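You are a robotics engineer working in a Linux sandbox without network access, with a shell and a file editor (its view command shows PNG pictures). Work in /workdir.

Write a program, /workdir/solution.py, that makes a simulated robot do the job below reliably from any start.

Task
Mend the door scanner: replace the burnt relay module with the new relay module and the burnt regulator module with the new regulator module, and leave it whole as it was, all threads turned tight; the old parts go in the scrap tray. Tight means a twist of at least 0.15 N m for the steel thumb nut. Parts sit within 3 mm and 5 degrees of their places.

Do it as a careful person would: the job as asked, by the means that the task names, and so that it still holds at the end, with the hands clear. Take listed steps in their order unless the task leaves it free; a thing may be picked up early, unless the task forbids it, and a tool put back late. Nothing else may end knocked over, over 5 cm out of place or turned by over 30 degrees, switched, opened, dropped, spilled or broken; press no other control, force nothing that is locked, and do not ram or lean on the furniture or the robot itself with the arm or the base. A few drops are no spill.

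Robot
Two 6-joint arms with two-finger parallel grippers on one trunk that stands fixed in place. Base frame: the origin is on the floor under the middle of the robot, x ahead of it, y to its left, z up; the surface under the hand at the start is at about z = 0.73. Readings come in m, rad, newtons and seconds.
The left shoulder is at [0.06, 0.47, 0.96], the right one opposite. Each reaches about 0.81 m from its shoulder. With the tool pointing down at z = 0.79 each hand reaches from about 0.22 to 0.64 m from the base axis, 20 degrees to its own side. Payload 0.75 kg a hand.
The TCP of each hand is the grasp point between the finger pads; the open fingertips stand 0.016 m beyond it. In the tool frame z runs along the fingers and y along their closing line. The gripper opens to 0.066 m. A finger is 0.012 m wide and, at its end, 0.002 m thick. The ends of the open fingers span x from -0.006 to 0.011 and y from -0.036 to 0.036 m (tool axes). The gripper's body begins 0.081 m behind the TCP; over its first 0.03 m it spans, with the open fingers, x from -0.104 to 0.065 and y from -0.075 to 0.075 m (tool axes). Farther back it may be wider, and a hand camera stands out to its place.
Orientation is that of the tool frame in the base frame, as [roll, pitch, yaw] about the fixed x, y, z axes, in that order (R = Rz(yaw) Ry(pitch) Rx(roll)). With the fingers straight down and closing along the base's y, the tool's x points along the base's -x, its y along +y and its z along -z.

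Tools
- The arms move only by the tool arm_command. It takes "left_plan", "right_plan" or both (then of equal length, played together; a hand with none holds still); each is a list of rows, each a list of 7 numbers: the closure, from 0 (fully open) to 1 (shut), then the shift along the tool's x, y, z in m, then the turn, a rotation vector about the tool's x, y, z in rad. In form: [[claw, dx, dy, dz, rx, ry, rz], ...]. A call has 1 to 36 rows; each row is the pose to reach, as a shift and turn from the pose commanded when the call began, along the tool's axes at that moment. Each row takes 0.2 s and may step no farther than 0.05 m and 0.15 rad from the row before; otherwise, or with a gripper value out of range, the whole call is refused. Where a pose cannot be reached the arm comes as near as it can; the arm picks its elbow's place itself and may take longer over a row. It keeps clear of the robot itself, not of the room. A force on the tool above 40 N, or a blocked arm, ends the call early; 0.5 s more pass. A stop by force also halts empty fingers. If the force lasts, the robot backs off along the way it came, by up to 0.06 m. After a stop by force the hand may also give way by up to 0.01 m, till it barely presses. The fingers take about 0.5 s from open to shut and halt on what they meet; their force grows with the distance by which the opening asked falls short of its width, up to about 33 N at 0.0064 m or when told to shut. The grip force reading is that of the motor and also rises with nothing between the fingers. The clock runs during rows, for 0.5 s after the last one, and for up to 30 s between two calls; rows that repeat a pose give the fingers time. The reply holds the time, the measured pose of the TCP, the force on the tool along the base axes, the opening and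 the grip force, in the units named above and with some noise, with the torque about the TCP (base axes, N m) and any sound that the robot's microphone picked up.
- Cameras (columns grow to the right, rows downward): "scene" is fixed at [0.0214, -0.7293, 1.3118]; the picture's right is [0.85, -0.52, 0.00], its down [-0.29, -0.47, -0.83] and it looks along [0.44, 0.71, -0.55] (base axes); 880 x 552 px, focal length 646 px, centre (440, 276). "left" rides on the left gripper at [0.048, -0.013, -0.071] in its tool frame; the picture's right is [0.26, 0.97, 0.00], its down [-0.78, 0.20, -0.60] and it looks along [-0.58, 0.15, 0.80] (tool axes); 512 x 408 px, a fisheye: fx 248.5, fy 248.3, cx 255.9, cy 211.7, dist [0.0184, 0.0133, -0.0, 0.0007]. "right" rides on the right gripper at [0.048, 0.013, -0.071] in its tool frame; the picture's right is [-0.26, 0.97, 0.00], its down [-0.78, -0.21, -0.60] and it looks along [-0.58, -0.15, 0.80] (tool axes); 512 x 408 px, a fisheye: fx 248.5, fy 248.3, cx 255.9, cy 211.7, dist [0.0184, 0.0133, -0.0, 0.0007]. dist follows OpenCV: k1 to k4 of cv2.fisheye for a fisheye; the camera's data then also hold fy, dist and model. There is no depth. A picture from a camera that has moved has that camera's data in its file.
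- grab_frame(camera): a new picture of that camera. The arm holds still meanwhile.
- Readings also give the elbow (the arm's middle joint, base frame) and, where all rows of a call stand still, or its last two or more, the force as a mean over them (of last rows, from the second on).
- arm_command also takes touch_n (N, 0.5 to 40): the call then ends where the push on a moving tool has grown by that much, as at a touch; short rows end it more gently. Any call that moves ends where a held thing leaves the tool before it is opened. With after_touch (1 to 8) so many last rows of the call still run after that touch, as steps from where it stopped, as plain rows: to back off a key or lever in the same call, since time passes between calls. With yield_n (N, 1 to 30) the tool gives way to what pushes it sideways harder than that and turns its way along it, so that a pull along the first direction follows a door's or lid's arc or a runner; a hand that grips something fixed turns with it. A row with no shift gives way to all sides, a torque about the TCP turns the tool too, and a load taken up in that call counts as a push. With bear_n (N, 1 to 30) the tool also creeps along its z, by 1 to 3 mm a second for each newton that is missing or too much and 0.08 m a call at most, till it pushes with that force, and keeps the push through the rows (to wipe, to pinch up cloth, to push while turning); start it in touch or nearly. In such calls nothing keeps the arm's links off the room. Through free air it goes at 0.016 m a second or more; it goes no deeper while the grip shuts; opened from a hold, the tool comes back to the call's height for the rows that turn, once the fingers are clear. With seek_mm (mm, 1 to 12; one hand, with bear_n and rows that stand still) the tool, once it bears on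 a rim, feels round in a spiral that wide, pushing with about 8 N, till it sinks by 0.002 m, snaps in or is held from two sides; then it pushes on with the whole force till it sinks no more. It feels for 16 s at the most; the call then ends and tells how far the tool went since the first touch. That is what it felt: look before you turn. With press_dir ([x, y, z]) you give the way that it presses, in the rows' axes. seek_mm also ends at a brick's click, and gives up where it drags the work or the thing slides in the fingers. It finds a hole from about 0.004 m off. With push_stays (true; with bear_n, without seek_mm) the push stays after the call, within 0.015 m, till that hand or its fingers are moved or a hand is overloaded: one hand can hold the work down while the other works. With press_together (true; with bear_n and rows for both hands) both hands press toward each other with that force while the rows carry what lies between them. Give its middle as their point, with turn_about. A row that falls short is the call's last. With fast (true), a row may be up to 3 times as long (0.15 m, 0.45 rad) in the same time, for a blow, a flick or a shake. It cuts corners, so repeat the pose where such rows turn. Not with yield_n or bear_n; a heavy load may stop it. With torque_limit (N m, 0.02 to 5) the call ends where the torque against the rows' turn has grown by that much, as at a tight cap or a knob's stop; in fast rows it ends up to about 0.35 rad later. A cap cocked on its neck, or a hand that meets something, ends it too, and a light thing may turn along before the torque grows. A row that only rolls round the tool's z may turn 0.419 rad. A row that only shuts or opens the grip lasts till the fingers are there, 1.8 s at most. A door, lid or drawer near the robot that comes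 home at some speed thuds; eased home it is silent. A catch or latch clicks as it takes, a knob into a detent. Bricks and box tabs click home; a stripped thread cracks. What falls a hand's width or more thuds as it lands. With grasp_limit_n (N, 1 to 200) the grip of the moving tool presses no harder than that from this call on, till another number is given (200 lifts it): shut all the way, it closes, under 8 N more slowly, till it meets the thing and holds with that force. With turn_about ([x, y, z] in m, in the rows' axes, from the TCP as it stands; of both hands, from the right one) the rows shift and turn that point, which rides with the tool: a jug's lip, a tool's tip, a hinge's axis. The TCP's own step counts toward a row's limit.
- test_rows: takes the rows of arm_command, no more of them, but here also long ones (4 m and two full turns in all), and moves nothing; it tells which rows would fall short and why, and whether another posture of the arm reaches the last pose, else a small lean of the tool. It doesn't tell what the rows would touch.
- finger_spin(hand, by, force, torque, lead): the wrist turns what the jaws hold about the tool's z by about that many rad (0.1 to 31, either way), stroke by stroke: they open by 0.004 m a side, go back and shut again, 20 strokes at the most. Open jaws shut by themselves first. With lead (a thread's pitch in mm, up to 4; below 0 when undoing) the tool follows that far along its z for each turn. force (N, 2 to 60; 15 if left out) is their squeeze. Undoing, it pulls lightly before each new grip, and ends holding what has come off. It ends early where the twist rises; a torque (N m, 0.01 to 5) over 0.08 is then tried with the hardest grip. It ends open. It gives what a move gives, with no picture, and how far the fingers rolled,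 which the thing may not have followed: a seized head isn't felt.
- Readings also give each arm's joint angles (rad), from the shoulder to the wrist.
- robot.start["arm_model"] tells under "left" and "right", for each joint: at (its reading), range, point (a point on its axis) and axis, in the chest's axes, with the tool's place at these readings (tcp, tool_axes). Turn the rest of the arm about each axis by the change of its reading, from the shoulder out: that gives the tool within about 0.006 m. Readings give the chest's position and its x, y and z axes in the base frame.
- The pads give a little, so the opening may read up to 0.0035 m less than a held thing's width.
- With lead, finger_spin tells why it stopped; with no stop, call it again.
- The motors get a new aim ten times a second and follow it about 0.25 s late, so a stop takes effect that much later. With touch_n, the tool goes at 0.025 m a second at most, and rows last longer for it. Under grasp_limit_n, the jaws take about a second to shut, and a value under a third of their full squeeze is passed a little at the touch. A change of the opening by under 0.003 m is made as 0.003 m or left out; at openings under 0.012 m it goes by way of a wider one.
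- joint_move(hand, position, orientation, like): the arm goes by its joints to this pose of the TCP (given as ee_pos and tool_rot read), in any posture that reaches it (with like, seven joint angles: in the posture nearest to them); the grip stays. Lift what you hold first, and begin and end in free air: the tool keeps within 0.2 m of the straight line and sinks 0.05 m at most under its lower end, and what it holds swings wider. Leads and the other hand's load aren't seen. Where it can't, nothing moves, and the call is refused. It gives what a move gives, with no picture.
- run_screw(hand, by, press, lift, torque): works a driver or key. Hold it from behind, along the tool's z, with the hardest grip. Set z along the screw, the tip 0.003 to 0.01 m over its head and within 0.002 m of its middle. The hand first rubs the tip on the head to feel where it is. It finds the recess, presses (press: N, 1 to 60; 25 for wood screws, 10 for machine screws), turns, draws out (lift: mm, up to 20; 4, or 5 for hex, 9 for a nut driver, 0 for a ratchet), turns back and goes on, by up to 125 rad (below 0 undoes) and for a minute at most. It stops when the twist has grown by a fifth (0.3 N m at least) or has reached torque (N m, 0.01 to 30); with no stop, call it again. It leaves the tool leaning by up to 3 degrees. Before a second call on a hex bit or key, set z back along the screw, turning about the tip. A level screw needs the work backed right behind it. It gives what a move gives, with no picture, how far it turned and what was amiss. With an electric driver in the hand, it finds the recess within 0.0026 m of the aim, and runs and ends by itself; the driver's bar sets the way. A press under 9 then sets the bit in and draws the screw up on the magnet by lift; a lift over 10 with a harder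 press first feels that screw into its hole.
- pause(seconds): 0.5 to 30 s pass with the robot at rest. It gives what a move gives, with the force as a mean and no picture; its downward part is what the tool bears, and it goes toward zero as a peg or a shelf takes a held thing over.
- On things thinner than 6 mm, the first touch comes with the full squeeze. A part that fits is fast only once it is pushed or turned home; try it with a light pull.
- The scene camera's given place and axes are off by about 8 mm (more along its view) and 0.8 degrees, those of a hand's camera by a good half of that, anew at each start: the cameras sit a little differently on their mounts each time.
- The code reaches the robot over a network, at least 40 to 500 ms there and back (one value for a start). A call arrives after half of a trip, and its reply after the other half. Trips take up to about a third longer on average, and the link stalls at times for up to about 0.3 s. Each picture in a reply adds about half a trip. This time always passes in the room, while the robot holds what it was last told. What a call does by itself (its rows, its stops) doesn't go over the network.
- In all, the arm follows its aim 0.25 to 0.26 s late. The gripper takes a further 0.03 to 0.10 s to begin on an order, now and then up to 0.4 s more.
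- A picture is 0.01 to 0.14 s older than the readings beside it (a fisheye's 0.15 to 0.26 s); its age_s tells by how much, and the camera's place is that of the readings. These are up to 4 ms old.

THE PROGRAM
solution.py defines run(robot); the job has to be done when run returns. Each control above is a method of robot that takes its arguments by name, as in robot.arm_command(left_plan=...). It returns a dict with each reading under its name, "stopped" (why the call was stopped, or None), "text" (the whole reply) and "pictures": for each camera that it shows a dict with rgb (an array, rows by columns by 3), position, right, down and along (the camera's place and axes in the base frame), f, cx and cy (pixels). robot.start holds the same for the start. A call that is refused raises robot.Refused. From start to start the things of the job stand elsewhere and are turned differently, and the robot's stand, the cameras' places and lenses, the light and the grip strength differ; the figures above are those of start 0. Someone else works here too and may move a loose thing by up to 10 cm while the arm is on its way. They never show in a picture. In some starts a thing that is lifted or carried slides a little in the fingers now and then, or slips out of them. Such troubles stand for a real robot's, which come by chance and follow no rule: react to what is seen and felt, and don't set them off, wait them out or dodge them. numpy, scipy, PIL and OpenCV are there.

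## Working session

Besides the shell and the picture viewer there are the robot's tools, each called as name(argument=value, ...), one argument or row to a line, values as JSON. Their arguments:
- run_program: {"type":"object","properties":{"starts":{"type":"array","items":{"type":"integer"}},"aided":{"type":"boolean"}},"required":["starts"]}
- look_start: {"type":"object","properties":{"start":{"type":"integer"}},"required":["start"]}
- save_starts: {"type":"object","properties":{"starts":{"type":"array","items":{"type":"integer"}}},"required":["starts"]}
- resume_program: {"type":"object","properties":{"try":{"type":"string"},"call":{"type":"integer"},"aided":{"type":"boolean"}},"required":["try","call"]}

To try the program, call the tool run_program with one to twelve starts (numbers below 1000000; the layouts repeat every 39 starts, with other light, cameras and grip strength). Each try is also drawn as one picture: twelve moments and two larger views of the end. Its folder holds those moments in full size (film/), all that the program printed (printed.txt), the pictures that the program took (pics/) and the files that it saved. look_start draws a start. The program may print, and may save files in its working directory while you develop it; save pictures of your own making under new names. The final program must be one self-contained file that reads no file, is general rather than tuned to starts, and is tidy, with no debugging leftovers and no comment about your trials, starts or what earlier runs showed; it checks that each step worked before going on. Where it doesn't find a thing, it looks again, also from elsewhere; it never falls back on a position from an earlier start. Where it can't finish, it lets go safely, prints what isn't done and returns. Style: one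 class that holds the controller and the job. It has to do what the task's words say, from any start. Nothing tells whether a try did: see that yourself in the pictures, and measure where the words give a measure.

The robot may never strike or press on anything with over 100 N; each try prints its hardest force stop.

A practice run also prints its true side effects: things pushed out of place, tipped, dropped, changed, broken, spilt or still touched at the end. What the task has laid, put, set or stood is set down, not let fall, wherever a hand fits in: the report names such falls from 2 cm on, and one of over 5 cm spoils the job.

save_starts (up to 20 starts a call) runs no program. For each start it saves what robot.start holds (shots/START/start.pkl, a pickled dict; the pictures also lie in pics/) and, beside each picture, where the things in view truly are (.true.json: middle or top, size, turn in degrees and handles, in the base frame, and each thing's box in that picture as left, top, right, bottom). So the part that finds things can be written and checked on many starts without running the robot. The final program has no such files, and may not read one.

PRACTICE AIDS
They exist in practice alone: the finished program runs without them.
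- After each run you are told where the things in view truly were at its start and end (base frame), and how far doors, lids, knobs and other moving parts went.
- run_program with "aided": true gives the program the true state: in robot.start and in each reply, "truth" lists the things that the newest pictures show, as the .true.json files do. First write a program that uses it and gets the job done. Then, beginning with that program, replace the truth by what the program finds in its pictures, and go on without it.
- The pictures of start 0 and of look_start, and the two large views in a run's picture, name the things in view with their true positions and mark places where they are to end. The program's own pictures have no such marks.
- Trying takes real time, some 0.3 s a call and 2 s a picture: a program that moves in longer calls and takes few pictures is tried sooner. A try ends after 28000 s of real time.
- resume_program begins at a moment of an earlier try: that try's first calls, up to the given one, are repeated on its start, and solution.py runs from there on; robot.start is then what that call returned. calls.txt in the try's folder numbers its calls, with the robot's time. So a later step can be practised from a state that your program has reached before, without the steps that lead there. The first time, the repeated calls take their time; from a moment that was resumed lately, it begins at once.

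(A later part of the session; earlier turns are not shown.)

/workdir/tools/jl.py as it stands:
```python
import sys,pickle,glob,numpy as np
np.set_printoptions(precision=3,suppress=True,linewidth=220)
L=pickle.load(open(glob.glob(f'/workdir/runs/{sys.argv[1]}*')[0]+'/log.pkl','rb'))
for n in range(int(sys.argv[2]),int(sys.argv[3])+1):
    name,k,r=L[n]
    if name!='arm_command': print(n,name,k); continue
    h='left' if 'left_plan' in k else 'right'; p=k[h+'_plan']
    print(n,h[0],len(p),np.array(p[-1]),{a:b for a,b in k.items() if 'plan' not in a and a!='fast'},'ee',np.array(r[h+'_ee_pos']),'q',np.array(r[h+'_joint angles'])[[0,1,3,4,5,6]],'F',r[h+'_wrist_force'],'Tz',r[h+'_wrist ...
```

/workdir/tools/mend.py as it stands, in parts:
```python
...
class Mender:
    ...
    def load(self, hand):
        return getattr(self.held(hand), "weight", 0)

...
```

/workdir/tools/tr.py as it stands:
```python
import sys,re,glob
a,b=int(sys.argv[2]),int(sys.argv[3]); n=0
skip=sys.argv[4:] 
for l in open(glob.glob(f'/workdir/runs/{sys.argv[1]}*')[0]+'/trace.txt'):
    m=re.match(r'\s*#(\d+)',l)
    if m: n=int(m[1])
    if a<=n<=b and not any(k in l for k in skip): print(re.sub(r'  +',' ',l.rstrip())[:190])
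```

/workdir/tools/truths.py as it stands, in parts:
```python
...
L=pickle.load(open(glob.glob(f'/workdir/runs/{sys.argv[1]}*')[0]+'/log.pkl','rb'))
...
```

run_program(
  starts=[79,83,84,85,86,87,88,89,90,91,92,93],
  aided=true,
)

```text
start 79: the program ran to its end; ended at 1446 s after 860 calls; force stops 0; side effects: none; picture: runs/049_start79/film.png
truly, at the start (base frame, m): scanner cover middle [0.469, -0.065, 0.774], turned -90.0 degrees; new relay module middle [0.325, 0.13, 0.753], turned 20.0 degrees; new regulator module middle [0.474, 0.167, 0.753], turned -123.0 degrees; steel thumb nut middle [0.468, 0.001, 0.808], turned -90.0 degrees; steel thumb nut middle [0.469, -0.131, 0.808], turned -90.0 degrees; door scrap top [0.379, -0.365, 0.745], turned -90.0 degrees; scanner back plate middle [0.469, -0.065, 0.776], turned -90.0 degrees; grey project board middle [0.456, -0.065, 0.735], turned -90.0 degrees; scrap tray middle [0.379, -0.365, 0.755], turned -90.0 degrees
truly, at the end (base frame, m): scanner cover middle [0.471, -0.064, 0.774], turned -89.0 degrees; steel thumb nut middle [0.469, 0.002, 0.808], turned -116.0 degrees; steel thumb nut middle [0.472, -0.13, 0.808], turned -33.0 degrees; burnt relay module middle [0.381, -0.329, 0.757], turned -90.0 degrees; burnt regulator module middle [0.379, -0.396, 0.757], turned -91.0 degrees; door scrap top [0.38, -0.365, 0.745], turned -90.0 degrees; scrap tray middle [0.38, -0.365, 0.755], turned -90.0 degrees; scanner back plate middle [0.47, -0.064, 0.776], turned -89.0 degrees; grey project board middle [0.456, -0.065, 0.735], turned -90.0 degrees
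SUMMARY
#860 The scanner is mended.
END calls 860 time 1446.2 cpu 126.820971948

start 83: the program ran to its end; ended at 1507 s after 948 calls; force stops 1, the hardest at 46 N; side effects: none; picture: runs/049_start83/film.png
truly, at the start (base frame, m): scanner cover middle [0.418, 0.035, 0.774], turned -90.0 degrees; new relay module middle [0.348, 0.215, 0.753], turned -127.0 degrees; new regulator module middle [0.442, 0.264, 0.753], turned -52.0 degrees; steel thumb nut middle [0.418, 0.101, 0.808], turned -90.0 degrees; steel thumb nut middle [0.419, -0.031, 0.808], turned -90.0 degrees; door scrap top [0.329, -0.265, 0.745], turned -90.0 degrees; scanner back plate middle [0.418, 0.035, 0.776], turned -90.0 degrees; grey project board middle [0.406, 0.035, 0.735], turned -90.0 degrees; scrap tray middle [0.329, -0.265, 0.755], turned -90.0 degrees; leaflet middle [0.676, 0.035, 0.863], turned -90.0 degrees
truly, at the end (base frame, m): scanner cover middle [0.418, 0.04, 0.774], turned -89.0 degrees; steel thumb nut middle [0.416, 0.106, 0.808], turned -125.0 degrees; steel thumb nut middle [0.418, -0.026, 0.808], turned -18.0 degrees; burnt relay module middle [0.33, -0.231, 0.757], turned -91.0 degrees; burnt regulator module middle [0.331, -0.294, 0.757], turned -90.0 degrees; door scrap top [0.329, -0.265, 0.745], turned -90.0 degrees; scrap tray middle [0.329, -0.265, 0.755], turned -90.0 degrees; scanner back plate middle [0.417, 0.04, 0.776], turned -89.0 degrees; grey project board middle [0.406, 0.035, 0.735], turned -90.0 degrees; leaflet middle [0.676, 0.035, 0.863], turned -90.0 degrees
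SUMMARY
#907 Trouble: the left hand was stopped: stopped in row 2 (left hand): the force on the tool passed its limit at 46 N (the readings are from after the stop
#948 The scanner is mended.
END calls 948 time 1506.4 cpu 125.36786829399999

start 84: the program ran to its end; ended at 1498 s after 840 calls; force stops 0; side effects: none; picture: runs/049_start84/film.png
truly, at the start (base frame, m): scanner cover middle [0.468, 0.035, 0.774], turned -90.0 degrees; new relay module middle [0.466, 0.191, 0.753], turned 155.0 degrees; new regulator module middle [0.31, 0.238, 0.753], turned -49.0 degrees; steel thumb nut middle [0.468, 0.101, 0.808], turned -90.0 degrees; steel thumb nut middle [0.468, -0.031, 0.808], turned -90.0 degrees; door scrap top [0.379, -0.265, 0.745], turned -90.0 degrees; scrap tray middle [0.379, -0.265, 0.755], turned -90.0 degrees; scanner back plate middle [0.468, 0.035, 0.776], turned -90.0 degrees; grey project board middle [0.456, 0.035, 0.735], turned -90.0 degrees; leaflet middle [0.734, -0.038, 0.863], turned -90.0 degrees
truly, at the end (base frame, m): scanner cover middle [0.469, 0.035, 0.774], turned -90.0 degrees; steel thumb nut middle [0.469, 0.101, 0.808], turned -113.0 degrees; steel thumb nut middle [0.469, -0.031, 0.808], turned -49.0 degrees; burnt relay module middle [0.379, -0.23, 0.757], turned -91.0 degrees; burnt regulator module middle [0.378, -0.296, 0.757], turned -90.0 degrees; door scrap top [0.378, -0.265, 0.745], turned -90.0 degrees; scrap tray middle [0.378, -0.265, 0.755], turned -90.0 degrees; scanner back plate middle [0.469, 0.035, 0.776], turned -90.0 degrees; grey project board middle [0.456, 0.035, 0.735], turned -90.0 degrees
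SUMMARY
#840 The scanner is mended.
END calls 840 time 1497.9 cpu 139.452649291

start 85: the program ran to its end; ended at 1427 s after 955 calls; force stops 0; side effects: none; picture: runs/049_start85/film.png
truly, at the start (base frame, m): scanner cover middle [0.468, -0.115, 0.774], turned -90.0 degrees; new relay module middle [0.432, 0.072, 0.753], turned -132.0 degrees; new regulator module middle [0.384, 0.198, 0.753], turned 136.0 degrees; steel thumb nut middle [0.468, -0.049, 0.808], turned -90.0 degrees; steel thumb nut middle [0.468, -0.181, 0.808], turned -90.0 degrees; door scrap top [0.379, -0.415, 0.745], turned -90.0 degrees; scanner back plate middle [0.468, -0.115, 0.776], turned -90.0 degrees; grey project board middle [0.456, -0.115, 0.735], turned -90.0 degrees; scrap tray middle [0.379, -0.415, 0.755], turned -90.0 degrees; leaflet middle [0.736, -0.118, 0.863], turned -90.0 degrees
truly, at the end (base frame, m): scanner cover middle [0.468, -0.111, 0.774], turned -90.0 degrees; steel thumb nut middle [0.469, -0.044, 0.808], turned -112.0 degrees; steel thumb nut middle [0.468, -0.176, 0.808], turned -37.0 degrees; burnt relay module middle [0.378, -0.381, 0.757], turned -91.0 degrees; burnt regulator module middle [0.379, -0.446, 0.757], turned -90.0 degrees; door scrap top [0.378, -0.415, 0.745], turned -90.0 degrees; scrap tray middle [0.378, -0.415, 0.755], turned -90.0 degrees; grey project board middle [0.456, -0.115, 0.735], turned -90.0 degrees; scanner back plate middle [0.468, -0.11, 0.776], turned -90.0 degrees; blue plug middle [0.474, 0.642, 0.736], turned 90.0 degrees; leaflet middle [0.736, -0.118, 0.863], turned -90.0 degrees
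SUMMARY
#608 Trouble: the coil board has slipped out of the fingers
#955 The scanner is mended.
END calls 955 time 1426.8 cpu 146.43529773999998

start 86: the program ran to its end; ended at 1503 s after 879 calls; force stops 0; side effects: none; picture: runs/049_start86/film.png
truly, at the start (base frame, m): scanner cover middle [0.468, 0.035, 0.774], turned -90.0 degrees; new relay module middle [0.401, 0.176, 0.753], turned -148.0 degrees; new regulator module middle [0.363, 0.35, 0.753], turned 128.0 degrees; steel thumb nut middle [0.468, 0.101, 0.808], turned -90.0 degrees; steel thumb nut middle [0.468, -0.031, 0.808], turned -90.0 degrees; door scrap top [0.379, -0.265, 0.745], turned -90.0 degrees; scrap tray middle [0.379, -0.265, 0.755], turned -90.0 degrees; scanner back plate middle [0.468, 0.035, 0.776], turned -90.0 degrees; grey project board middle [0.456, 0.035, 0.735], turned -90.0 degrees
truly, at the end (base frame, m): scanner cover middle [0.472, 0.035, 0.774], turned -91.0 degrees; steel thumb nut middle [0.472, 0.101, 0.808], turned -124.0 degrees; steel thumb nut middle [0.47, -0.031, 0.808], turned -46.0 degrees; burnt relay module middle [0.38, -0.232, 0.757], turned -90.0 degrees; burnt regulator module middle [0.38, -0.296, 0.757], turned -90.0 degrees; door scrap top [0.379, -0.265, 0.745], turned -90.0 degrees; scrap tray middle [0.379, -0.265, 0.755], turned -90.0 degrees; scanner back plate middle [0.471, 0.035, 0.776], turned -91.0 degrees; grey project board middle [0.456, 0.035, 0.735], turned -90.0 degrees
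SUMMARY
#879 The scanner is mended.
END calls 879 time 1503.2 cpu 125.831884917

start 87: the program ran to its end; ended at 1334 s after 873 calls; force stops 0; side effects: none; picture: runs/049_start87/film.png
truly, at the start (base frame, m): scanner cover middle [0.468, 0.035, 0.774], turned -90.0 degrees; new relay module middle [0.361, 0.226, 0.753], turned -101.0 degrees; new regulator module middle [0.328, 0.349, 0.753], turned -108.0 degrees; steel thumb nut middle [0.468, 0.101, 0.808], turned -90.0 degrees; steel thumb nut middle [0.468, -0.031, 0.808], turned -90.0 degrees; door scrap top [0.379, -0.265, 0.745], turned -90.0 degrees; scrap tray middle [0.379, -0.265, 0.755], turned -90.0 degrees; scanner back plate middle [0.468, 0.035, 0.776], turned -90.0 degrees; grey project board middle [0.456, 0.035, 0.735], turned -90.0 degrees; leaflet middle [0.731, 0.06, 0.863], turned -89.0 degrees
truly, at the end (base frame, m): scanner cover middle [0.467, 0.038, 0.774], turned -91.0 degrees; steel thumb nut middle [0.467, 0.104, 0.808], turned -117.0 degrees; steel thumb nut middle [0.465, -0.028, 0.808], turned -50.0 degrees; burnt relay module middle [0.377, -0.231, 0.757], turned -91.0 degrees; burnt regulator module middle [0.38, -0.296, 0.757], turned -91.0 degrees; door scrap top [0.378, -0.265, 0.745], turned -90.0 degrees; scrap tray middle [0.378, -0.265, 0.755], turned -90.0 degrees; scanner back plate middle [0.466, 0.038, 0.776], turned -91.0 degrees; grey project board middle [0.456, 0.035, 0.735], turned -90.0 degrees
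SUMMARY
#873 The scanner is mended.
END calls 873 time 1333.7 cpu 138.54365474000002

start 88: the program ran to its end; ended at 1478 s after 921 calls; force stops 0; side effects: none; picture: runs/049_start88/film.png
truly, at the start (base frame, m): scanner cover middle [0.468, 0.035, 0.774], turned -90.0 degrees; new relay module middle [0.311, 0.102, 0.753], turned 43.0 degrees; new regulator module middle [0.332, 0.304, 0.753], turned 107.0 degrees; steel thumb nut middle [0.468, 0.101, 0.808], turned -90.0 degrees; steel thumb nut middle [0.468, -0.031, 0.808], turned -90.0 degrees; door scrap top [0.379, -0.265, 0.745], turned -90.0 degrees; scrap tray middle [0.379, -0.265, 0.755], turned -90.0 degrees; scanner back plate middle [0.468, 0.035, 0.776], turned -90.0 degrees; grey project board middle [0.456, 0.035, 0.735], turned -90.0 degrees
truly, at the end (base frame, m): scanner cover middle [0.466, 0.038, 0.774], turned -90.0 degrees; steel thumb nut middle [0.466, 0.104, 0.808], turned -102.0 degrees; steel thumb nut middle [0.465, -0.028, 0.808], turned -42.0 degrees; burnt relay module middle [0.376, -0.232, 0.757], turned -90.0 degrees; burnt regulator module middle [0.38, -0.297, 0.757], turned -90.0 degrees; door scrap top [0.378, -0.265, 0.745], turned -90.0 degrees; scrap tray middle [0.378, -0.265, 0.755], turned -90.0 degrees; scanner back plate middle [0.466, 0.038, 0.776], turned -90.0 degrees; grey project board middle [0.456, 0.035, 0.735], turned -90.0 degrees
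SUMMARY
#921 The scanner is mended.
END calls 921 time 1477.5 cpu 160.06305171900001

start 89: the program ran to its end; ended at 1419 s after 979 calls; force stops 0; side effects: none; picture: runs/049_start89/film.png
truly, at the start (base frame, m): scanner cover middle [0.418, -0.015, 0.774], turned -90.0 degrees; new relay module middle [0.418, 0.171, 0.753], turned 101.0 degrees; new regulator module middle [0.375, 0.315, 0.753], turned -175.0 degrees; steel thumb nut middle [0.419, 0.051, 0.808], turned -90.0 degrees; steel thumb nut middle [0.419, -0.081, 0.808], turned -90.0 degrees; door scrap top [0.329, -0.315, 0.745], turned -90.0 degrees; scanner back plate middle [0.418, -0.015, 0.776], turned -90.0 degrees; grey project board middle [0.406, -0.015, 0.735], turned -90.0 degrees; scrap tray middle [0.329, -0.315, 0.755], turned -90.0 degrees; leaflet middle [0.68, -0.093, 0.863], turned -90.0 degrees
truly, at the end (base frame, m): scanner cover middle [0.416, -0.014, 0.774], turned -89.0 degrees; steel thumb nut middle [0.415, 0.052, 0.808], turned -122.0 degrees; steel thumb nut middle [0.417, -0.08, 0.808], turned -28.0 degrees; burnt relay module middle [0.33, -0.28, 0.757], turned -90.0 degrees; burnt regulator module middle [0.33, -0.347, 0.757], turned -90.0 degrees; door scrap top [0.329, -0.315, 0.745], turned -90.0 degrees; scrap tray middle [0.329, -0.315, 0.755], turned -90.0 degrees; scanner back plate middle [0.416, -0.014, 0.776], turned -89.0 degrees; grey project board middle [0.406, -0.015, 0.735], turned -90.0 degrees; leaflet middle [0.68, -0.093, 0.863], turned -90.0 degrees
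SUMMARY
#680 Trouble: the cover sticks on the studs
#979 The scanner is mended.
END calls 979 time 1418.8 cpu 131.028349103

start 90: the program ran to its end; ended at 1417 s after 914 calls; force stops 0; side effects: none; picture: runs/049_start90/film.png
truly, at the start (base frame, m): scanner cover middle [0.418, -0.065, 0.774], turned -90.0 degrees; new relay module middle [0.264, 0.11, 0.753], turned -97.0 degrees; new regulator module middle [0.362, 0.181, 0.753], turned -107.0 degrees; steel thumb nut middle [0.418, 0.001, 0.808], turned -90.0 degrees; steel thumb nut middle [0.418, -0.131, 0.808], turned -90.0 degrees; door scrap top [0.329, -0.365, 0.745], turned -90.0 degrees; scrap tray middle [0.329, -0.365, 0.755], turned -90.0 degrees; scanner back plate middle [0.418, -0.065, 0.776], turned -90.0 degrees; grey project board middle [0.406, -0.065, 0.735], turned -90.0 degrees; leaflet middle [0.683, -0.066, 0.863], turned -90.0 degrees
truly, at the end (base frame, m): scanner cover middle [0.418, -0.066, 0.774], turned -91.0 degrees; steel thumb nut middle [0.419, -0.001, 0.808], turned -130.0 degrees; steel thumb nut middle [0.416, -0.133, 0.808], turned -34.0 degrees; burnt relay module middle [0.327, -0.332, 0.757], turned -91.0 degrees; burnt regulator module middle [0.329, -0.397, 0.757], turned -90.0 degrees; door scrap top [0.328, -0.365, 0.745], turned -90.0 degrees; scrap tray middle [0.328, -0.365, 0.755], turned -90.0 degrees; scanner back plate middle [0.418, -0.067, 0.776], turned -91.0 degrees; grey project board middle [0.406, -0.065, 0.735], turned -90.0 degrees; leaflet middle [0.683, -0.066, 0.863], turned -90.0 degrees
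SUMMARY
#914 The scanner is mended.
END calls 914 time 1417.4 cpu 125.661336901

start 91: the program ran to its end; ended at 1520 s after 887 calls; force stops 0; side effects: none; picture: runs/049_start91/film.png
truly, at the start (base frame, m): scanner cover middle [0.468, 0.035, 0.774], turned -90.0 degrees; new relay module middle [0.302, 0.186, 0.753], turned 91.0 degrees; new regulator module middle [0.375, 0.337, 0.753], turned 112.0 degrees; steel thumb nut middle [0.468, 0.101, 0.808], turned -90.0 degrees; steel thumb nut middle [0.468, -0.031, 0.808], turned -90.0 degrees; door scrap top [0.379, -0.265, 0.745], turned -90.0 degrees; scanner back plate middle [0.468, 0.035, 0.776], turned -90.0 degrees; grey project board middle [0.456, 0.035, 0.735], turned -90.0 degrees; scrap tray middle [0.379, -0.265, 0.755], turned -90.0 degrees; leaflet middle [0.733, 0.048, 0.863], turned -88.0 degrees
truly, at the end (base frame, m): scanner cover middle [0.468, 0.037, 0.774], turned -91.0 degrees; steel thumb nut middle [0.468, 0.103, 0.808], turned -113.0 degrees; steel thumb nut middle [0.467, -0.029, 0.808], turned -46.0 degrees; burnt relay module middle [0.378, -0.23, 0.757], turned -90.0 degrees; burnt regulator module middle [0.379, -0.295, 0.757], turned -90.0 degrees; door scrap top [0.378, -0.265, 0.745], turned -90.0 degrees; scrap tray middle [0.378, -0.265, 0.755], turned -90.0 degrees; scanner back plate middle [0.467, 0.037, 0.776], turned -91.0 degrees; grey project board middle [0.456, 0.035, 0.735], turned -90.0 degrees
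SUMMARY
#887 The scanner is mended.
END calls 887 time 1519.7 cpu 140.11911634199998

start 92: the program ran to its end; ended at 1603 s after 975 calls; force stops 0; side effects: none; picture: runs/049_start92/film.png
truly, at the start (base frame, m): scanner cover middle [0.468, 0.035, 0.774], turned -90.0 degrees; new relay module middle [0.306, 0.126, 0.753], turned 67.0 degrees; new regulator module middle [0.294, 0.31, 0.748], turned 170.0 degrees; steel thumb nut middle [0.468, 0.101, 0.808], turned -90.0 degrees; steel thumb nut middle [0.468, -0.031, 0.808], turned -90.0 degrees; door scrap top [0.379, -0.265, 0.745], turned -90.0 degrees; scrap tray middle [0.379, -0.265, 0.755], turned -90.0 degrees; scanner back plate middle [0.468, 0.035, 0.776], turned -90.0 degrees; grey project board middle [0.456, 0.035, 0.735], turned -90.0 degrees; leaflet middle [0.728, 0.042, 0.863], turned -90.0 degrees
truly, at the end (base frame, m): scanner cover middle [0.467, 0.036, 0.774], turned -90.0 degrees; steel thumb nut middle [0.466, 0.103, 0.808], turned -97.0 degrees; steel thumb nut middle [0.466, -0.029, 0.808], turned -44.0 degrees; burnt relay module middle [0.379, -0.23, 0.757], turned -91.0 degrees; burnt regulator module middle [0.381, -0.293, 0.757], turned -91.0 degrees; door scrap top [0.379, -0.265, 0.745], turned -90.0 degrees; scrap tray middle [0.379, -0.265, 0.755], turned -90.0 degrees; scanner back plate middle [0.466, 0.037, 0.776], turned -90.0 degrees; grey project board middle [0.456, 0.035, 0.735], turned -90.0 degrees
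SUMMARY
#975 The scanner is mended.
END calls 975 time 1603.0 cpu 191.081729003

start 93: the program ran to its end; ended at 1598 s after 843 calls; force stops 0; side effects: none; picture: runs/049_start93/film.png
truly, at the start (base frame, m): scanner cover middle [0.418, 0.035, 0.774], turned -90.0 degrees; new relay module middle [0.318, 0.171, 0.753], turned -76.0 degrees; new regulator module middle [0.29, 0.267, 0.753], turned 25.0 degrees; steel thumb nut middle [0.418, 0.101, 0.808], turned -90.0 degrees; steel thumb nut middle [0.419, -0.031, 0.808], turned -90.0 degrees; door scrap top [0.329, -0.265, 0.745], turned -90.0 degrees; scanner back plate middle [0.418, 0.035, 0.776], turned -90.0 degrees; grey project board middle [0.406, 0.035, 0.735], turned -90.0 degrees; scrap tray middle [0.329, -0.265, 0.755], turned -90.0 degrees; leaflet middle [0.686, 0.075, 0.863], turned -90.0 degrees
truly, at the end (base frame, m): scanner cover middle [0.417, 0.036, 0.774], turned -91.0 degrees; steel thumb nut middle [0.417, 0.102, 0.808], turned -116.0 degrees; steel thumb nut middle [0.415, -0.03, 0.808], turned -7.0 degrees; burnt relay module middle [0.33, -0.23, 0.757], turned -91.0 degrees; burnt regulator module middle [0.331, -0.295, 0.757], turned -90.0 degrees; door scrap top [0.329, -0.265, 0.745], turned -90.0 degrees; scrap tray middle [0.329, -0.265, 0.755], turned -90.0 degrees; scanner back plate middle [0.416, 0.036, 0.776], turned -91.0 degrees; grey project board middle [0.406, 0.035, 0.735], turned -90.0 degrees; leaflet middle [0.686, 0.075, 0.863], turned -90.0 degrees
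SUMMARY
#843 The scanner is mended.
END calls 843 time 1598.1 cpu 141.465353367
```

```bash
cd /workdir && ls shots/0 shots/0/pics start0/pics; cat shots/0/pics/*scene.true.json | head -c 2500; echo; ./py tools/tr.py 049_start83 885 948 | cut -c1-190; ./py tools/tr.py 049_start89 640 740 | cut -c1-190
```

```text
shots/0:
pics
start.pkl

shots/0/pics:
000_left.json
000_left.png
000_left.true.json
000_right.json
000_right.png
000_right.true.json
000_scene.json
000_scene.png
000_scene.true.json

start0/pics:
000_left.json
000_left.png
000_right.json
000_right.png
000_scene.json
000_scene.png
{"time_s": 0.0, "things": [{"name": "scanner cover", "centre": [0.418, -0.065, 0.774], "size": [0.17, 0.058, 0.054], "yaw": -90.0, "tilt": 0, "foot_top_z": [0.747, 0.801], "box": [391, 252, 486, 352]}, {"name": "new relay module", "centre": [0.446, 0.095, 0.753], "size": [0.048, 0.026, 0.024], "yaw": -51.0, "tilt": 0, "foot_top_z": [0.741, 0.765], "box": [385, 247, 409, 262]}, {"name": "new regulator module", "centre": [0.328, 0.154, 0.753], "size": [0.042, 0.024, 0.024], "yaw": -42.0, "tilt": 0, "foot_top_z": [0.741, 0.765], "box": [307, 250, 336, 267]}, {"name": "steel thumb nut", "centre": [0.419, 0.001, 0.808], "size": [0.023, 0.022, 0.014], "yaw": -90.0, "tilt": 0, "foot_top_z": [0.801, 0.815], "box": [406, 251, 422, 265]}, {"name": "steel thumb nut", "centre": [0.419, -0.131, 0.808], "size": [0.023, 0.022, 0.014], "yaw": -90.0, "tilt": 0, "foot_top_z": [0.801, 0.815], "box": [452, 294, 470, 310]}, {"name": "door scrap", "top": [0.329, -0.365, 0.745], "size": [0.144, 0.094], "yaw": -90.0}, {"name": "scrap tray", "centre": [0.329, -0.365, 0.755], "size": [0.15, 0.1, 0.028], "yaw": -90.0, "tilt": 0, "foot_top_z": [0.741, 0.769], "box": [435, 410, 587, 552]}, {"name": "scanner back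 plate", "centre": [0.418, -0.065, 0.776], "size": [0.196, 0.076, 0.071], "yaw": -90.0, "tilt": 0, "foot_top_z": [0.741, 0.812], "box": [384, 286, 494, 361]}, {"name": "grey project board", "centre": [0.406, -0.065, 0.735], "size": [0.8, 0.325, 0.011], "yaw": -90.0, "tilt": 0, "foot_top_z": [0.73, 0.741], "box": [266, 193, 726, 552]}, {"name": "leaflet", "centre": [0.681, -0.052, 0.863], "size": [0.42, 0.193, 0.265], "yaw": -92.0, "tilt": 0, "foot_top_z": [0.73, 0.995], "box": [454, 76, 731, 360]}]}
#893 grip r 40 () -> 40.1
#894 ===== STEP 18 return_scanner [] t=1434
#898 plan scanner 1 goals 0.2s left w58 o66 grasp[ 0. 0. 38.] at(370.0,3.8,38.0|-94.8,t180) goal(421.5,32.6,0.0|0.7,t0) hand(421.5,32.6,38.0|-90.9,t180)
#898 pick scanner
#901 see l scanner: ok 0.83 d[ 0.9 -1.1 -0.2][-0.1 -0.1 0.1] (370.7,3.0,0.0|-3.2,t0) err[ 3.7 -3. 0.5] dyaw -0.2 tilt 0
#903 see l scanner: ok 0.83 d[-0. 0. -0.5][-0.1 -0. 0. ] (370.6,3.1,0.0|-3.2,t0) err[ 3.6 -2.9 0.5] dyaw -0.2 tilt 0
 #907 STOPPED stopped in row 2 (left hand): the force on the tool passed its limit at 46 N (the readings are from after the stop); the commanded pose is now the measured one
Trouble: the left hand was stopped: stopped in row 2 (left hand): the force on the tool passed its limit at 46 N (the readings are from after the stop); the commanded pose is now the measure
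#907 free_hands
#908 grip l 66 () -> 65.9
#916 plan scanner 1 goals 0.0s left w58 o66 grasp[ 0. 0. 38.] at(370.6,3.1,38.0|-94.8,t180) goal(421.5,32.6,0.0|0.7,t0) hand(421.5,32.6,38.0|-90.9,t180)
#916 pick scanner
#919 see l scanner: ok 0.77 d[ 0.4 -0.4 -0.4][-0.1 0. -0.1] (371.0,2.8,0.0|-3.3,t0) err[ 4. -3.2 0.5] dyaw -0.3 tilt 0
#921 see l scanner: ok 0.82 d[-0. -0.2 -0.4][-0.1 0. 0.1] (370.9,2.7,0.0|-3.2,t0) err[ 3.9 -3.3 0.5] dyaw -0.2 tilt 0
#925 settle l 4 calls miss[-0.1 0.5 0. ][-0.4 -0.4 -0. ]
#932 settle l 7 calls miss[-0.8 1.4 -1.4][0.4 0.2 0.1]
#933 grip l 0 () -> 57.2
#933 set_down left scanner (421.5,32.6,0.0|0.7,t0)
#936 see l scanner: ok 0.84 d[-0.1 1.2 -0.9][0. 0.1 0.1] (422.8,34.6,9.2|0.7,t0) err[ 3.9 -3.5 -0.3] dyaw -0.3 tilt 0
#937 settle l 1 calls miss[-0.4 -2.4 -1.8][ 0. -0.3 0.1]
#938 release left scanner None (421.8,35.0,0.0|0.7,t0)
#940 grip l 75 () -> 65.9
#942 see l scanner: ok 0.81 d[-0.2 0.9 -0.1][-0. -0. 0.] (421.7,35.9,0.0|0.7,t0) err[ 4.7 -4.1 0.5] dyaw -0.3 tilt 0
#942 ===== STEP 19 f [] t=1496
#942 free_hands
#943 grip l 66 () -> 65.9
The scanner is mended.
#647 settle r 8 calls miss[ 0.1 -0.4 -0.9][-0.1 0.2 0.1]
#649 see r cover: ok 0.93 d[-0. -0.1 -0. ][-0.1 0. -0. ] (369.7,0.4,19.8|2.3,t0) err[ 3.7 -2.5 0.8] dyaw -0.7 tilt 0
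#649 see r scanner: NO None d[0. 0. 0.][0. 0. 0.] (369.6,-0.3,0.0|2.3,t0) err[ 4.6 -3.3 0.5] dyaw 0.3 tilt 0
#652 settle r 3 calls miss[-0.2 -0.1 -0. ][0. 0.1 0.1]
#654 see r cover: ok 0.93 d[-0. -0. 0.][-0. 0. -0.] (369.6,0.3,19.7|2.2,t0) err[ 3.6 -2.7 0.7] dyaw 0.2 tilt 0
#654 see r scanner: NO None d[0. 0. 0.][0. 0. 0.] (369.6,-0.3,0.0|2.3,t0) err[ 4.6 -3.3 0.5] dyaw 0.3 tilt 0
#661 settle r 7 calls miss[-0. -0.7 -0.8][-0.2 0.2 -0. ]
#663 see r cover: ok 0.93 d[ 0. -0.1 -0. ][-0.1 -0. -0. ] (369.2,-0.8,19.7|2.3,t0) err[ 4.2 -2.7 0.7] dyaw -0.7 tilt 0
#663 see r scanner: NO None d[0. 0. 0.][0. 0. 0.] (369.6,-0.3,0.0|2.3,t0) err[ 4.6 -3.3 0.5] dyaw 0.3 tilt 0
#670 settle r 7 calls miss[ 0.3 0.6 -0.3][ 0.2 -0.1 -0. ]
#672 see r cover: ok 0.93 d[-0. -0. 0.][-0. 0. -0.] (369.9,0.5,20.2|2.4,t0) err[ 4. -2.3 0.2] dyaw -0.6 tilt 0
#672 see r scanner: NO None d[0. 0. 0.][0. 0. 0.] (369.6,-0.3,0.0|2.3,t0) err[ 4.6 -3.3 0.5] dyaw 0.3 tilt 0
#676 settle r 4 calls miss[ 0.1 -0.1 0. ][ 0.1 -0.1 -0.1]
#678 see r cover: ok 0.92 d[-0. -0. 0.][-0. 0. -0.] (367.9,-0.5,16.3|2.4,t0) err[ 4.1 -2.4 0.3] dyaw -0.6 tilt 0
#678 see r scanner: NO None d[0. 0. 0.][0. 0. 0.] (369.6,-0.3,0.0|2.3,t0) err[ 4.6 -3.3 0.5] dyaw 0.3 tilt 0
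#680 see r cover: ok 0.92 d[-0. -0. -0.][ 0. 0. -0.] (369.4,1.0,9.1|2.2,t0) err[ 4.4 -3. 0.1] dyaw 0.2 tilt 0
#680 see r scanner: ok 0.65 d[-0.4 -0.1 -0. ][-0. -0. 0.2] (369.2,-0.4,0.0|2.5,t0) err[ 4.2 -3.4 0.5] dyaw 0.5 tilt 0
Trouble: the cover sticks on the studs
#680 free_hands
#680 set_down right cover (494.8,-109.9,0.0|0.0,t0)
#683 see r cover: ok 0.8 d[ 0. -0.1 0.1][-0.1 -0. -0. ] (493.9,-107.9,85.6|0.2,t0) err[ 3.8 -5.1 0.6] dyaw 0.2 tilt 1
#685 settle r 2 calls miss[ 0.5 -0.2 1.6][ 0.2 -0.4 0.1]
#686 release right cover None (494.1,-109.8,0.0|-0.2,t0)
#688 grip r 75 () -> 66.0
#690 see r cover: ok 0.99 d[0.3 1.7 0.1][0. 0. 0.1] (494.3,-108.5,0.0|-0.1,t0) err[ 3.3 -5.5 0. ] dyaw -0.1 tilt 0
#691 grip r 66 () -> 66.0
#700 plan cover 1 goals 0.0s right w58 o66 grasp[ 0. 0. 39.] at(494.3,-108.5,39.0|0.0,t180) goal(369.2,-0.6,6.0|2.4,t0) hand(369.2,-0.6,45.0|87.3,t180)
#700 look_over right [369. -1. 741.] 0.13 0
#703 see r scanner: ok 0.83 d[0.3 0.3 0.4][ 0. 0.1 -0.1] (369.6,-0.4,0.0|2.3,t0) err[ 4.6 -3.4 0.5] dyaw 0.3 tilt 0
#703 pick cover
#705 see r cover: ok 0.99 d[0. 0.2 0.2][ 0. 0. -0.] (494.3,-108.4,0.0|-0.1,t0) err[ 3.3 -5.4 0. ] dyaw -0.1 tilt 0
#707 see r cover: ok 0.97 d[-0.2 -0.2 -0. ][-0. 0. 0.] (494.2,-108.5,0.0|-0.1,t0) err[ 3.2 -5.5 0. ] dyaw -0.1 tilt 0
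#708 settle r 1 calls miss[ 0.8 0.5 -0.3][ 0. -0.3 0.2]
#711 settle r 3 calls miss[ 0.7 0.3 -0.3][ 0.1 -0.1 0. ]
#712 grip r 0 () -> 57.3
#712 slip_on right cover (0.0,0.0,-735.0|0.0,t0)
#715 see r cover: ok 0.9 d[ 0. -0.4 -0.8][-0.1 -0. -0.2] (369.4,-1.4,84.5|2.1,t0) err[ 4.4 -2.3 0.5] dyaw 0.1 tilt 0
#715 see r scanner: NO None d[0. 0. 0.][0. 0. 0.] (369.6,-0.4,0.0|2.4,t0) err[ 4.6 -3.4 0.5] dyaw 0.4 tilt 0
#717 see r cover: ok 0.92 d[-0. 0. -0.][ 0. 0. -0.] (371.1,1.8,29.3|2.6,t0) err[ 4. -3.3 0.3] dyaw -0.4 tilt 0
#717 see r scanner: NO None d[0. 0. 0.][0. 0. 0.] (369.6,-0.4,0.0|2.4,t0) err[ 4.6 -3.4 0.5] dyaw 0.4 tilt 0
#725 settle r 8 calls miss[1.1 0.9 0.6][ 0. -0.2 0.2]
#727 see r cover: ok 0.92 d[ 0. -0.3 -0. ][-0.4 -0. 0. ] (368.3,-1.2,18.2|2.2,t1) err[ 3.4 -2.9 0.2] dyaw -0.8 tilt 1
#727 see r scanner: NO None d[0. 0. 0.][0. 0. 0.] (369.6,-0.4,0.0|2.4,t0) err[ 4.6 -3.4 0.5] dyaw 0.4 tilt 0
#729 see r cover: ok 0.9 d[ 0. -0. 0.][-0. -0. 0.] (367.5,-1.4,13.2|2.1,t0) err[ 3.6 -3.1 0.2] dyaw 0.1 tilt 0
#729 see r scanner: ok 0.76 d[-0.3 -0. -0. ][-0. -0. 0.1] (369.4,-0.4,0.0|2.5,t0) err[ 4.4 -3.4 0.5] dyaw 0.5 tilt 0
#731 see r cover: ok 0.91 d[-0. -0. -0.][-0. 0. 0.] (368.3,-0.5,6.4|2.2,t0) err[ 4.2 -2.5 0.4] dyaw -0.8 tilt 0
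#731 see r scanner: ok 0.37 d[ 0. -0.1 -0. ][-0. -0. -0.] (369.4,-0.5,0.0|2.5,t0) err[ 4.4 -3.5 0.5] dyaw 0.5 tilt 0
#731 release right cover scanner (0.0,0.0,-735.0|0.0,t0)
#733 grip r 75 () -> 66.0
#734 ===== STEP 16 screw_on ['left nut'] t=1039
#740 plan left nut 3 goals 0.1s left w23 o43 grasp[0. 0. 4.] at(350.4,172.3,4.0|0.0,t180) goal(366.5,65.5,60.0|2.5,t0) hand(366.5,65.5,64.0|176.4,t180)
#740 look_over left [369. -0. 741.] 0.13 0
```

```bash
cd /workdir && ./py tools/jl.py 049_start83 899 908 | cut -c1-260; ./py tools/jl.py 049_start83 920 933 | cut -c1-260
```

```text
899 l 8 [ 0.    -0.037 -0.19   0.049 -0.009 -0.008  1.007] {} ee [0.355 0.121 0.874] q [ 0.904  0.471  1.539 -0.086  1.152 -0.101] F [-4.4, 4.8, 0.3] Tz -0.01 w 0.0659 
900 l 7 [ 0.    -0.108 -0.043  0.031 -0.007  0.007  0.611] {} ee [0.377 0.006 0.837] q [ 1.002  0.915  0.857 -0.089  1.403 -0.635] F [-7.3, 9.5, 0.0] Tz -0.01 w 0.0659 
901 grab_frame {'camera': 'left'}
902 l 3 [ 0.    -0.005 -0.007  0.023  0.004 -0.013 -0.013] {} ee [0.375 0.001 0.819] q [ 1.007  0.934  0.878 -0.082  1.346 -0.618] F [1.1, -2.1, 2.1] Tz -0.02 w 0.0659 
903 grab_frame {'camera': 'left'}
904 l 4 [ 0.    -0.001 -0.003  0.022  0.002 -0.003  0.019] {} ee [0.375 0.    0.814] q [ 1.007  0.925  0.916 -0.079  1.299 -0.639] F [-2.2, 6.6, 23.8] Tz -0.12 w 0.0659 
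905 l 2 [ 0.     0.001 -0.003  0.007  0.009  0.004 -0.012] {} ee [0.375 0.    0.814] q [ 1.005  0.922  0.922 -0.073  1.292 -0.641] F [-1.8, 4.3, 29.3] Tz -0.31 w 0.0659 
906 l 2 [ 0.     0.001 -0.002  0.006  0.007  0.003 -0.004] {} ee [0.375 0.001 0.814] q [ 1.002  0.916  0.932 -0.065  1.281 -0.646] F [-5.7, 10.2, 32.4] Tz -0.29 w 0.0659 
907 l 2 [ 0.     0.001 -0.002  0.005  0.006  0.001 -0.003] {} ee [0.374 0.    0.814] q [ 1.002  0.909  0.944 -0.063  1.271 -0.648] F [-0.6, 0.4, 5.5] Tz -0.03 w 0.0659 stopped in row 2 (left hand): 
908 l 2 [ 0. -0. -0. -0.  0.  0.  0.] {'grasp_limit_n': 200} ee [0.374 0.    0.814] q [ 1.002  0.909  0.944 -0.063  1.271 -0.648] F [1.2, -0.6, 3.0] Tz -0.08 w 0.0659 
920 l 3 [ 0.    -0.     0.009 -0.    -0.023 -0.051 -0.013] {} ee [0.373 0.006 0.812] q [ 1.005  0.93   0.915 -0.079  1.325 -0.63 ] F [3.6, -6.1, 0.9] Tz 0.01 w 0.0659 
921 grab_frame {'camera': 'left'}
922 l 4 [ 0.    -0.001 -0.009  0.04   0.02   0.029 -0.003] {} ee [0.367 0.006 0.781] q [ 1.012  0.981  0.92  -0.077  1.292 -0.613] F [0.2, 1.1, 2.4] Tz -0.02 w 0.0659 
923 l 2 [ 0.    -0.003  0.01  -0.03  -0.028 -0.031  0.004] {} ee [0.37  0.006 0.789] q [ 1.011  0.977  0.902 -0.082  1.312 -0.623] F [-1.0, 0.6, -4.3] Tz -0.02 w 0.0659 
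924 l 2 [ 0.    -0.004 -0.001 -0.003 -0.003 -0.012 -0.006] {} ee [0.37  0.004 0.791] q [ 1.011  0.972  0.901 -0.079  1.309 -0.623] F [1.4, -0.9, -2.4] Tz -0.06 w 0.0659 
925 l 2 [ 0.     0.003 -0.     0.002  0.004  0.006  0.003] {} ee [0.371 0.003 0.794] q [ 1.011  0.967  0.902 -0.077  1.306 -0.623] F [1.4, -2.2, -1.9] Tz -0.03 w 0.0659 
926 l 2 [ 0.     0.005 -0.006  0.027  0.023  0.031  0.004] {} ee [0.368 0.006 0.782] q [ 1.011  0.976  0.93  -0.079  1.283 -0.62 ] F [-2.1, 5.0, 0.5] Tz -0.04 w 0.0659 
927 l 2 [ 0.    -0.006  0.007 -0.029 -0.032 -0.04   0.001] {} ee [0.37  0.004 0.79 ] q [ 1.011  0.965  0.92  -0.079  1.29  -0.625] F [0.2, 0.0, -3.5] Tz 0.02 w 0.0659 
928 l 2 [ 0.    -0.001 -0.     0.002 -0.001 -0.005 -0.011] {} ee [0.371 0.001 0.792] q [ 1.011  0.962  0.92  -0.079  1.278 -0.616] F [1.8, -3.6, -2.3] Tz 0.03 w 0.0659 
929 l 2 [ 0.     0.006 -0.005  0.013  0.019  0.028  0.014] {} ee [0.371 0.003 0.793] q [ 1.011  0.96   0.92  -0.079  1.286 -0.623] F [0.9, -1.9, 0.2] Tz 0.03 w 0.0659 
930 l 2 [ 0.     0.001 -0.002  0.011  0.01   0.01  -0.003] {} ee [0.368 0.006 0.783] q [ 1.011  0.972  0.93  -0.075  1.281 -0.625] F [-5.3, 7.2, 0.6] Tz -0.03 w 0.0659 
931 l 2 [ 0.    -0.006  0.007 -0.026 -0.03  -0.038 -0.003] {} ee [0.37  0.003 0.793] q [ 1.011  0.956  0.927 -0.079  1.281 -0.625] F [0.1, 0.2, -3.3] Tz 0.0 w 0.0659 
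932 l 2 [ 0.     0.004 -0.005  0.021  0.02   0.024  0.002] {} ee [0.371 0.002 0.792] q [ 1.011  0.956  0.929 -0.079  1.272 -0.625] F [-1.6, 1.8, 2.0] Tz -0.02 w 0.0659 
933 l 2 [ 1. -0. -0. -0. -0.  0.  0.] {'grasp_limit_n': 200} ee [0.37  0.002 0.792] q [ 1.012  0.956  0.929 -0.077  1.274 -0.625] F [1.0, -1.9, 6.3] Tz 0.01 w 0.0572 
```

```bash
cd /workdir && grep -l "scanner isn't where\|scanner is not\|lose scanner" runs/*/trace.txt runs/*/printed.txt; cat tools/who.py; cat tools/truths.py
```

```text
runs/029_start28/trace.txt
runs/029_start28/printed.txt
import sys,pickle,glob,numpy as np
np.set_printoptions(precision=3,suppress=True)
for d in sorted(sum((glob.glob(f'/workdir/runs/{p}*') for p in sys.argv[1:]),[])):
    L=pickle.load(open(d+'/log.pkl','rb')); last={}; hist=[]
    for n in sorted(L):
        r=L[n][2]
        if 'left_ee_pos' in r: hist.append((n,np.array(r['left_ee_pos']),np.array(r['right_ee_pos'])))
        for t in r.get('truth') or []:
            if 'yaw' not in t or 'centre' not in t or 'nut' in t['name']: continue
            c=np.array(t['centre']); k=t['name']
            if k in last:
                n0,c0,y0=last[k]; dist=np.linalg.norm((c-c0)[:2])
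                near=[min(np.linalg.norm(a-c0),np.linalg.norm(b-c0)) for m,a,b in hist if n0<=m<=n]
                if 0.03<dist<0.11 and abs(c[2]-c0[2])<0.013 and c[2]<0.775 and min(near,default=1)>0.03 and 'plate' not in k: print(d[-11:],k,n0,n,c0,'->',c,'turn',t['yaw']-y0,'tilt',t['tilt'],'nearest',np.array(near[-4:]))
            last[k]=(n,c,t['yaw'])
import sys,pickle,glob,numpy as np
L=pickle.load(open(glob.glob(f'/workdir/runs/{sys.argv[1]}*')[0]+'/log.pkl','rb'))
last=None; a,b=(int(sys.argv[3]),int(sys.argv[4])) if len(sys.argv)>3 else (0,9999)
for n in sorted(L):
    ts=[t for t in L[n][2].get('truth') or [] if sys.argv[2] in t['name']]
    if not ts or not a<=n<=b: continue
    cur=[(tuple(t['centre']),t.get('yaw'),t.get('tilt')) for t in ts]
    if last is None or len(cur)!=len(last) or any(np.abs(np.subtract(c[0],l[0])).max()>0.0015 or abs(c[2]-l[2])>2 for c,l in zip(cur,last)): print(n,cur); last=cur
```

```bash
cd /workdir && cat runs/029_start28/printed.txt | cut -c1-200 | head; ./py tools/truths.py 029_start28 plate | head -20; ./py tools/who.py 03 04 2>/dev/null | cut -c1-170 | awk '{print $1,$2,$3,$4,$5,$6}' | head -60; cat > /tmp/pl.py <<'E'
import sys,pickle,glob,numpy as np
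for d in sorted(glob.glob('/workdir/runs/0*')):
    try: L=pickle.load(open(d+'/log.pkl','rb'))
    except Exception: continue
    last=None; shut=False
    for n in sorted(L):
        name,k,r=L[n]
        if name=='arm_command': shut|=any(k[p][-1][0]>0.99 for p in k if 'plan' in p)
        for t in r.get('truth') or []:
            if 'back plate' in t['name']:
                c=np.array(t['centre'])
                if last is not None and np.linalg.norm(c-last)>0.02 and not shut: print(d,n,last,c,t['yaw'])
                last=c; shut=shut and min(r.get('left_width',1),r.get('right_width',1))<0.06 if 'left_width' in r else shut
E
./py /tmp/pl.py | head
```

```text
SUMMARY
#23 Trouble: the new relay isn't where it was
#36 Trouble: the new relay isn't where it was
#279 Trouble: the right hand was stopped: stopped in row 9 (right hand): the held thing left the tool; the commanded pose is now the measured one
#289 Trouble: the scanner isn't where it was
#353 Trouble: can't find the scanner
#416 Trouble: can't find the scanner
#479 Trouble: can't find the scanner
#546 Trouble: can't find the scanner
#549 Not done: take off the coil board; take off the clamp; put the burnt relay in the tray; plug in the new relay; put the burnt regulator in the tray; pl
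0 [((0.418, -0.065, 0.776), -90.0, 0)]
79 [((0.416, -0.067, 0.779), -90.0, 1)]
80 [((0.376, -0.003, 0.788), -89.0, 0)]
82 [((0.376, -0.002, 0.78), -90.0, 0)]
83 [((0.376, -0.003, 0.777), -90.0, 0)]
159 [((0.374, -0.002, 0.777), -88.0, 0)]
252 [((0.372, -0.003, 0.776), -89.0, 0)]
030_start32 scanner cover 485 486 [0.493
030_start32 new relay module 703 704
030_start32 new regulator module 703 704
030_start33 coil board 515 516 [0.502
030_start33 new relay module 794 795
030_start34 new relay module 759 760
030_start34 new regulator module 759 760
030_start36 new relay module 893 894
030_start36 new regulator module 893 894
030_start38 coil board 514 515 [0.494
030_start38 new regulator module 806 807
/035_start0 new relay module 990 991
/035_start0 new regulator module 990 991
035_start24 new relay module 935 936
035_start24 new regulator module 935 936
035_start25 new relay module 914 915
035_start25 new regulator module 914 915
035_start28 new regulator module 387 388
035_start28 scanner cover 4750 4751 [
036_start28 new relay module 1138 1139
036_start28 new regulator module 1138 1139
037_start44 new regulator module 37 38
037_start44 new relay module 855 856
037_start44 new regulator module 855 856
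037_start45 new relay module 832 833
037_start45 new regulator module 832 833
037_start47 new relay module 870 871
037_start47 new regulator module 870 871
037_start50 new regulator module 34 35
037_start50 new relay module 856 857
037_start50 new regulator module 856 857
037_start51 new relay module 856 857
037_start51 new regulator module 856 857
038_start52 coil board 613 614 [
038_start54 new relay module 923 924
038_start54 new regulator module 923 924
038_start56 new relay module 726 727Traceback (most recent call last):
  File "/tmp/pl.py", line 6, in <module>
    for n in sorted(L):
             ~~~~~~^^^
TypeError: '<' not supported between instances of 'dict' and 'dict'
```

```bash
cd /workdir && sed -i 's/    except Exception: continue/    except Exception: continue\n    if not isinstance(L,dict): continue/' /tmp/pl.py && cat > /tmp/pl.py <<'E'
import sys,pickle,glob,numpy as np
for d in sorted(glob.glob('/workdir/runs/0*')):
    try: L=pickle.load(open(d+'/log.pkl','rb'))
    except Exception: continue
    if not isinstance(L,dict): continue
    last=None; n0=0
    for n in sorted(L):
        name,k,r=L[n]
        for t in r.get('truth') or []:
            if 'back plate' in t['name']:
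                c=np.array(t['centre'])
                if last is not None and np.linalg.norm(c-last)>0.02:
                    held=any(min(L[m][2].get('left_grip_force',0),99)>10 or L[m][2].get('right_grip_force',0)>10 for m in range(n0,n+1) if m in L)
                    if not held: print(d,n0,n,last,c,t['yaw'])
                last=c; n0=n
E
./py /tmp/pl.py | head
```

```text
(no output)
```

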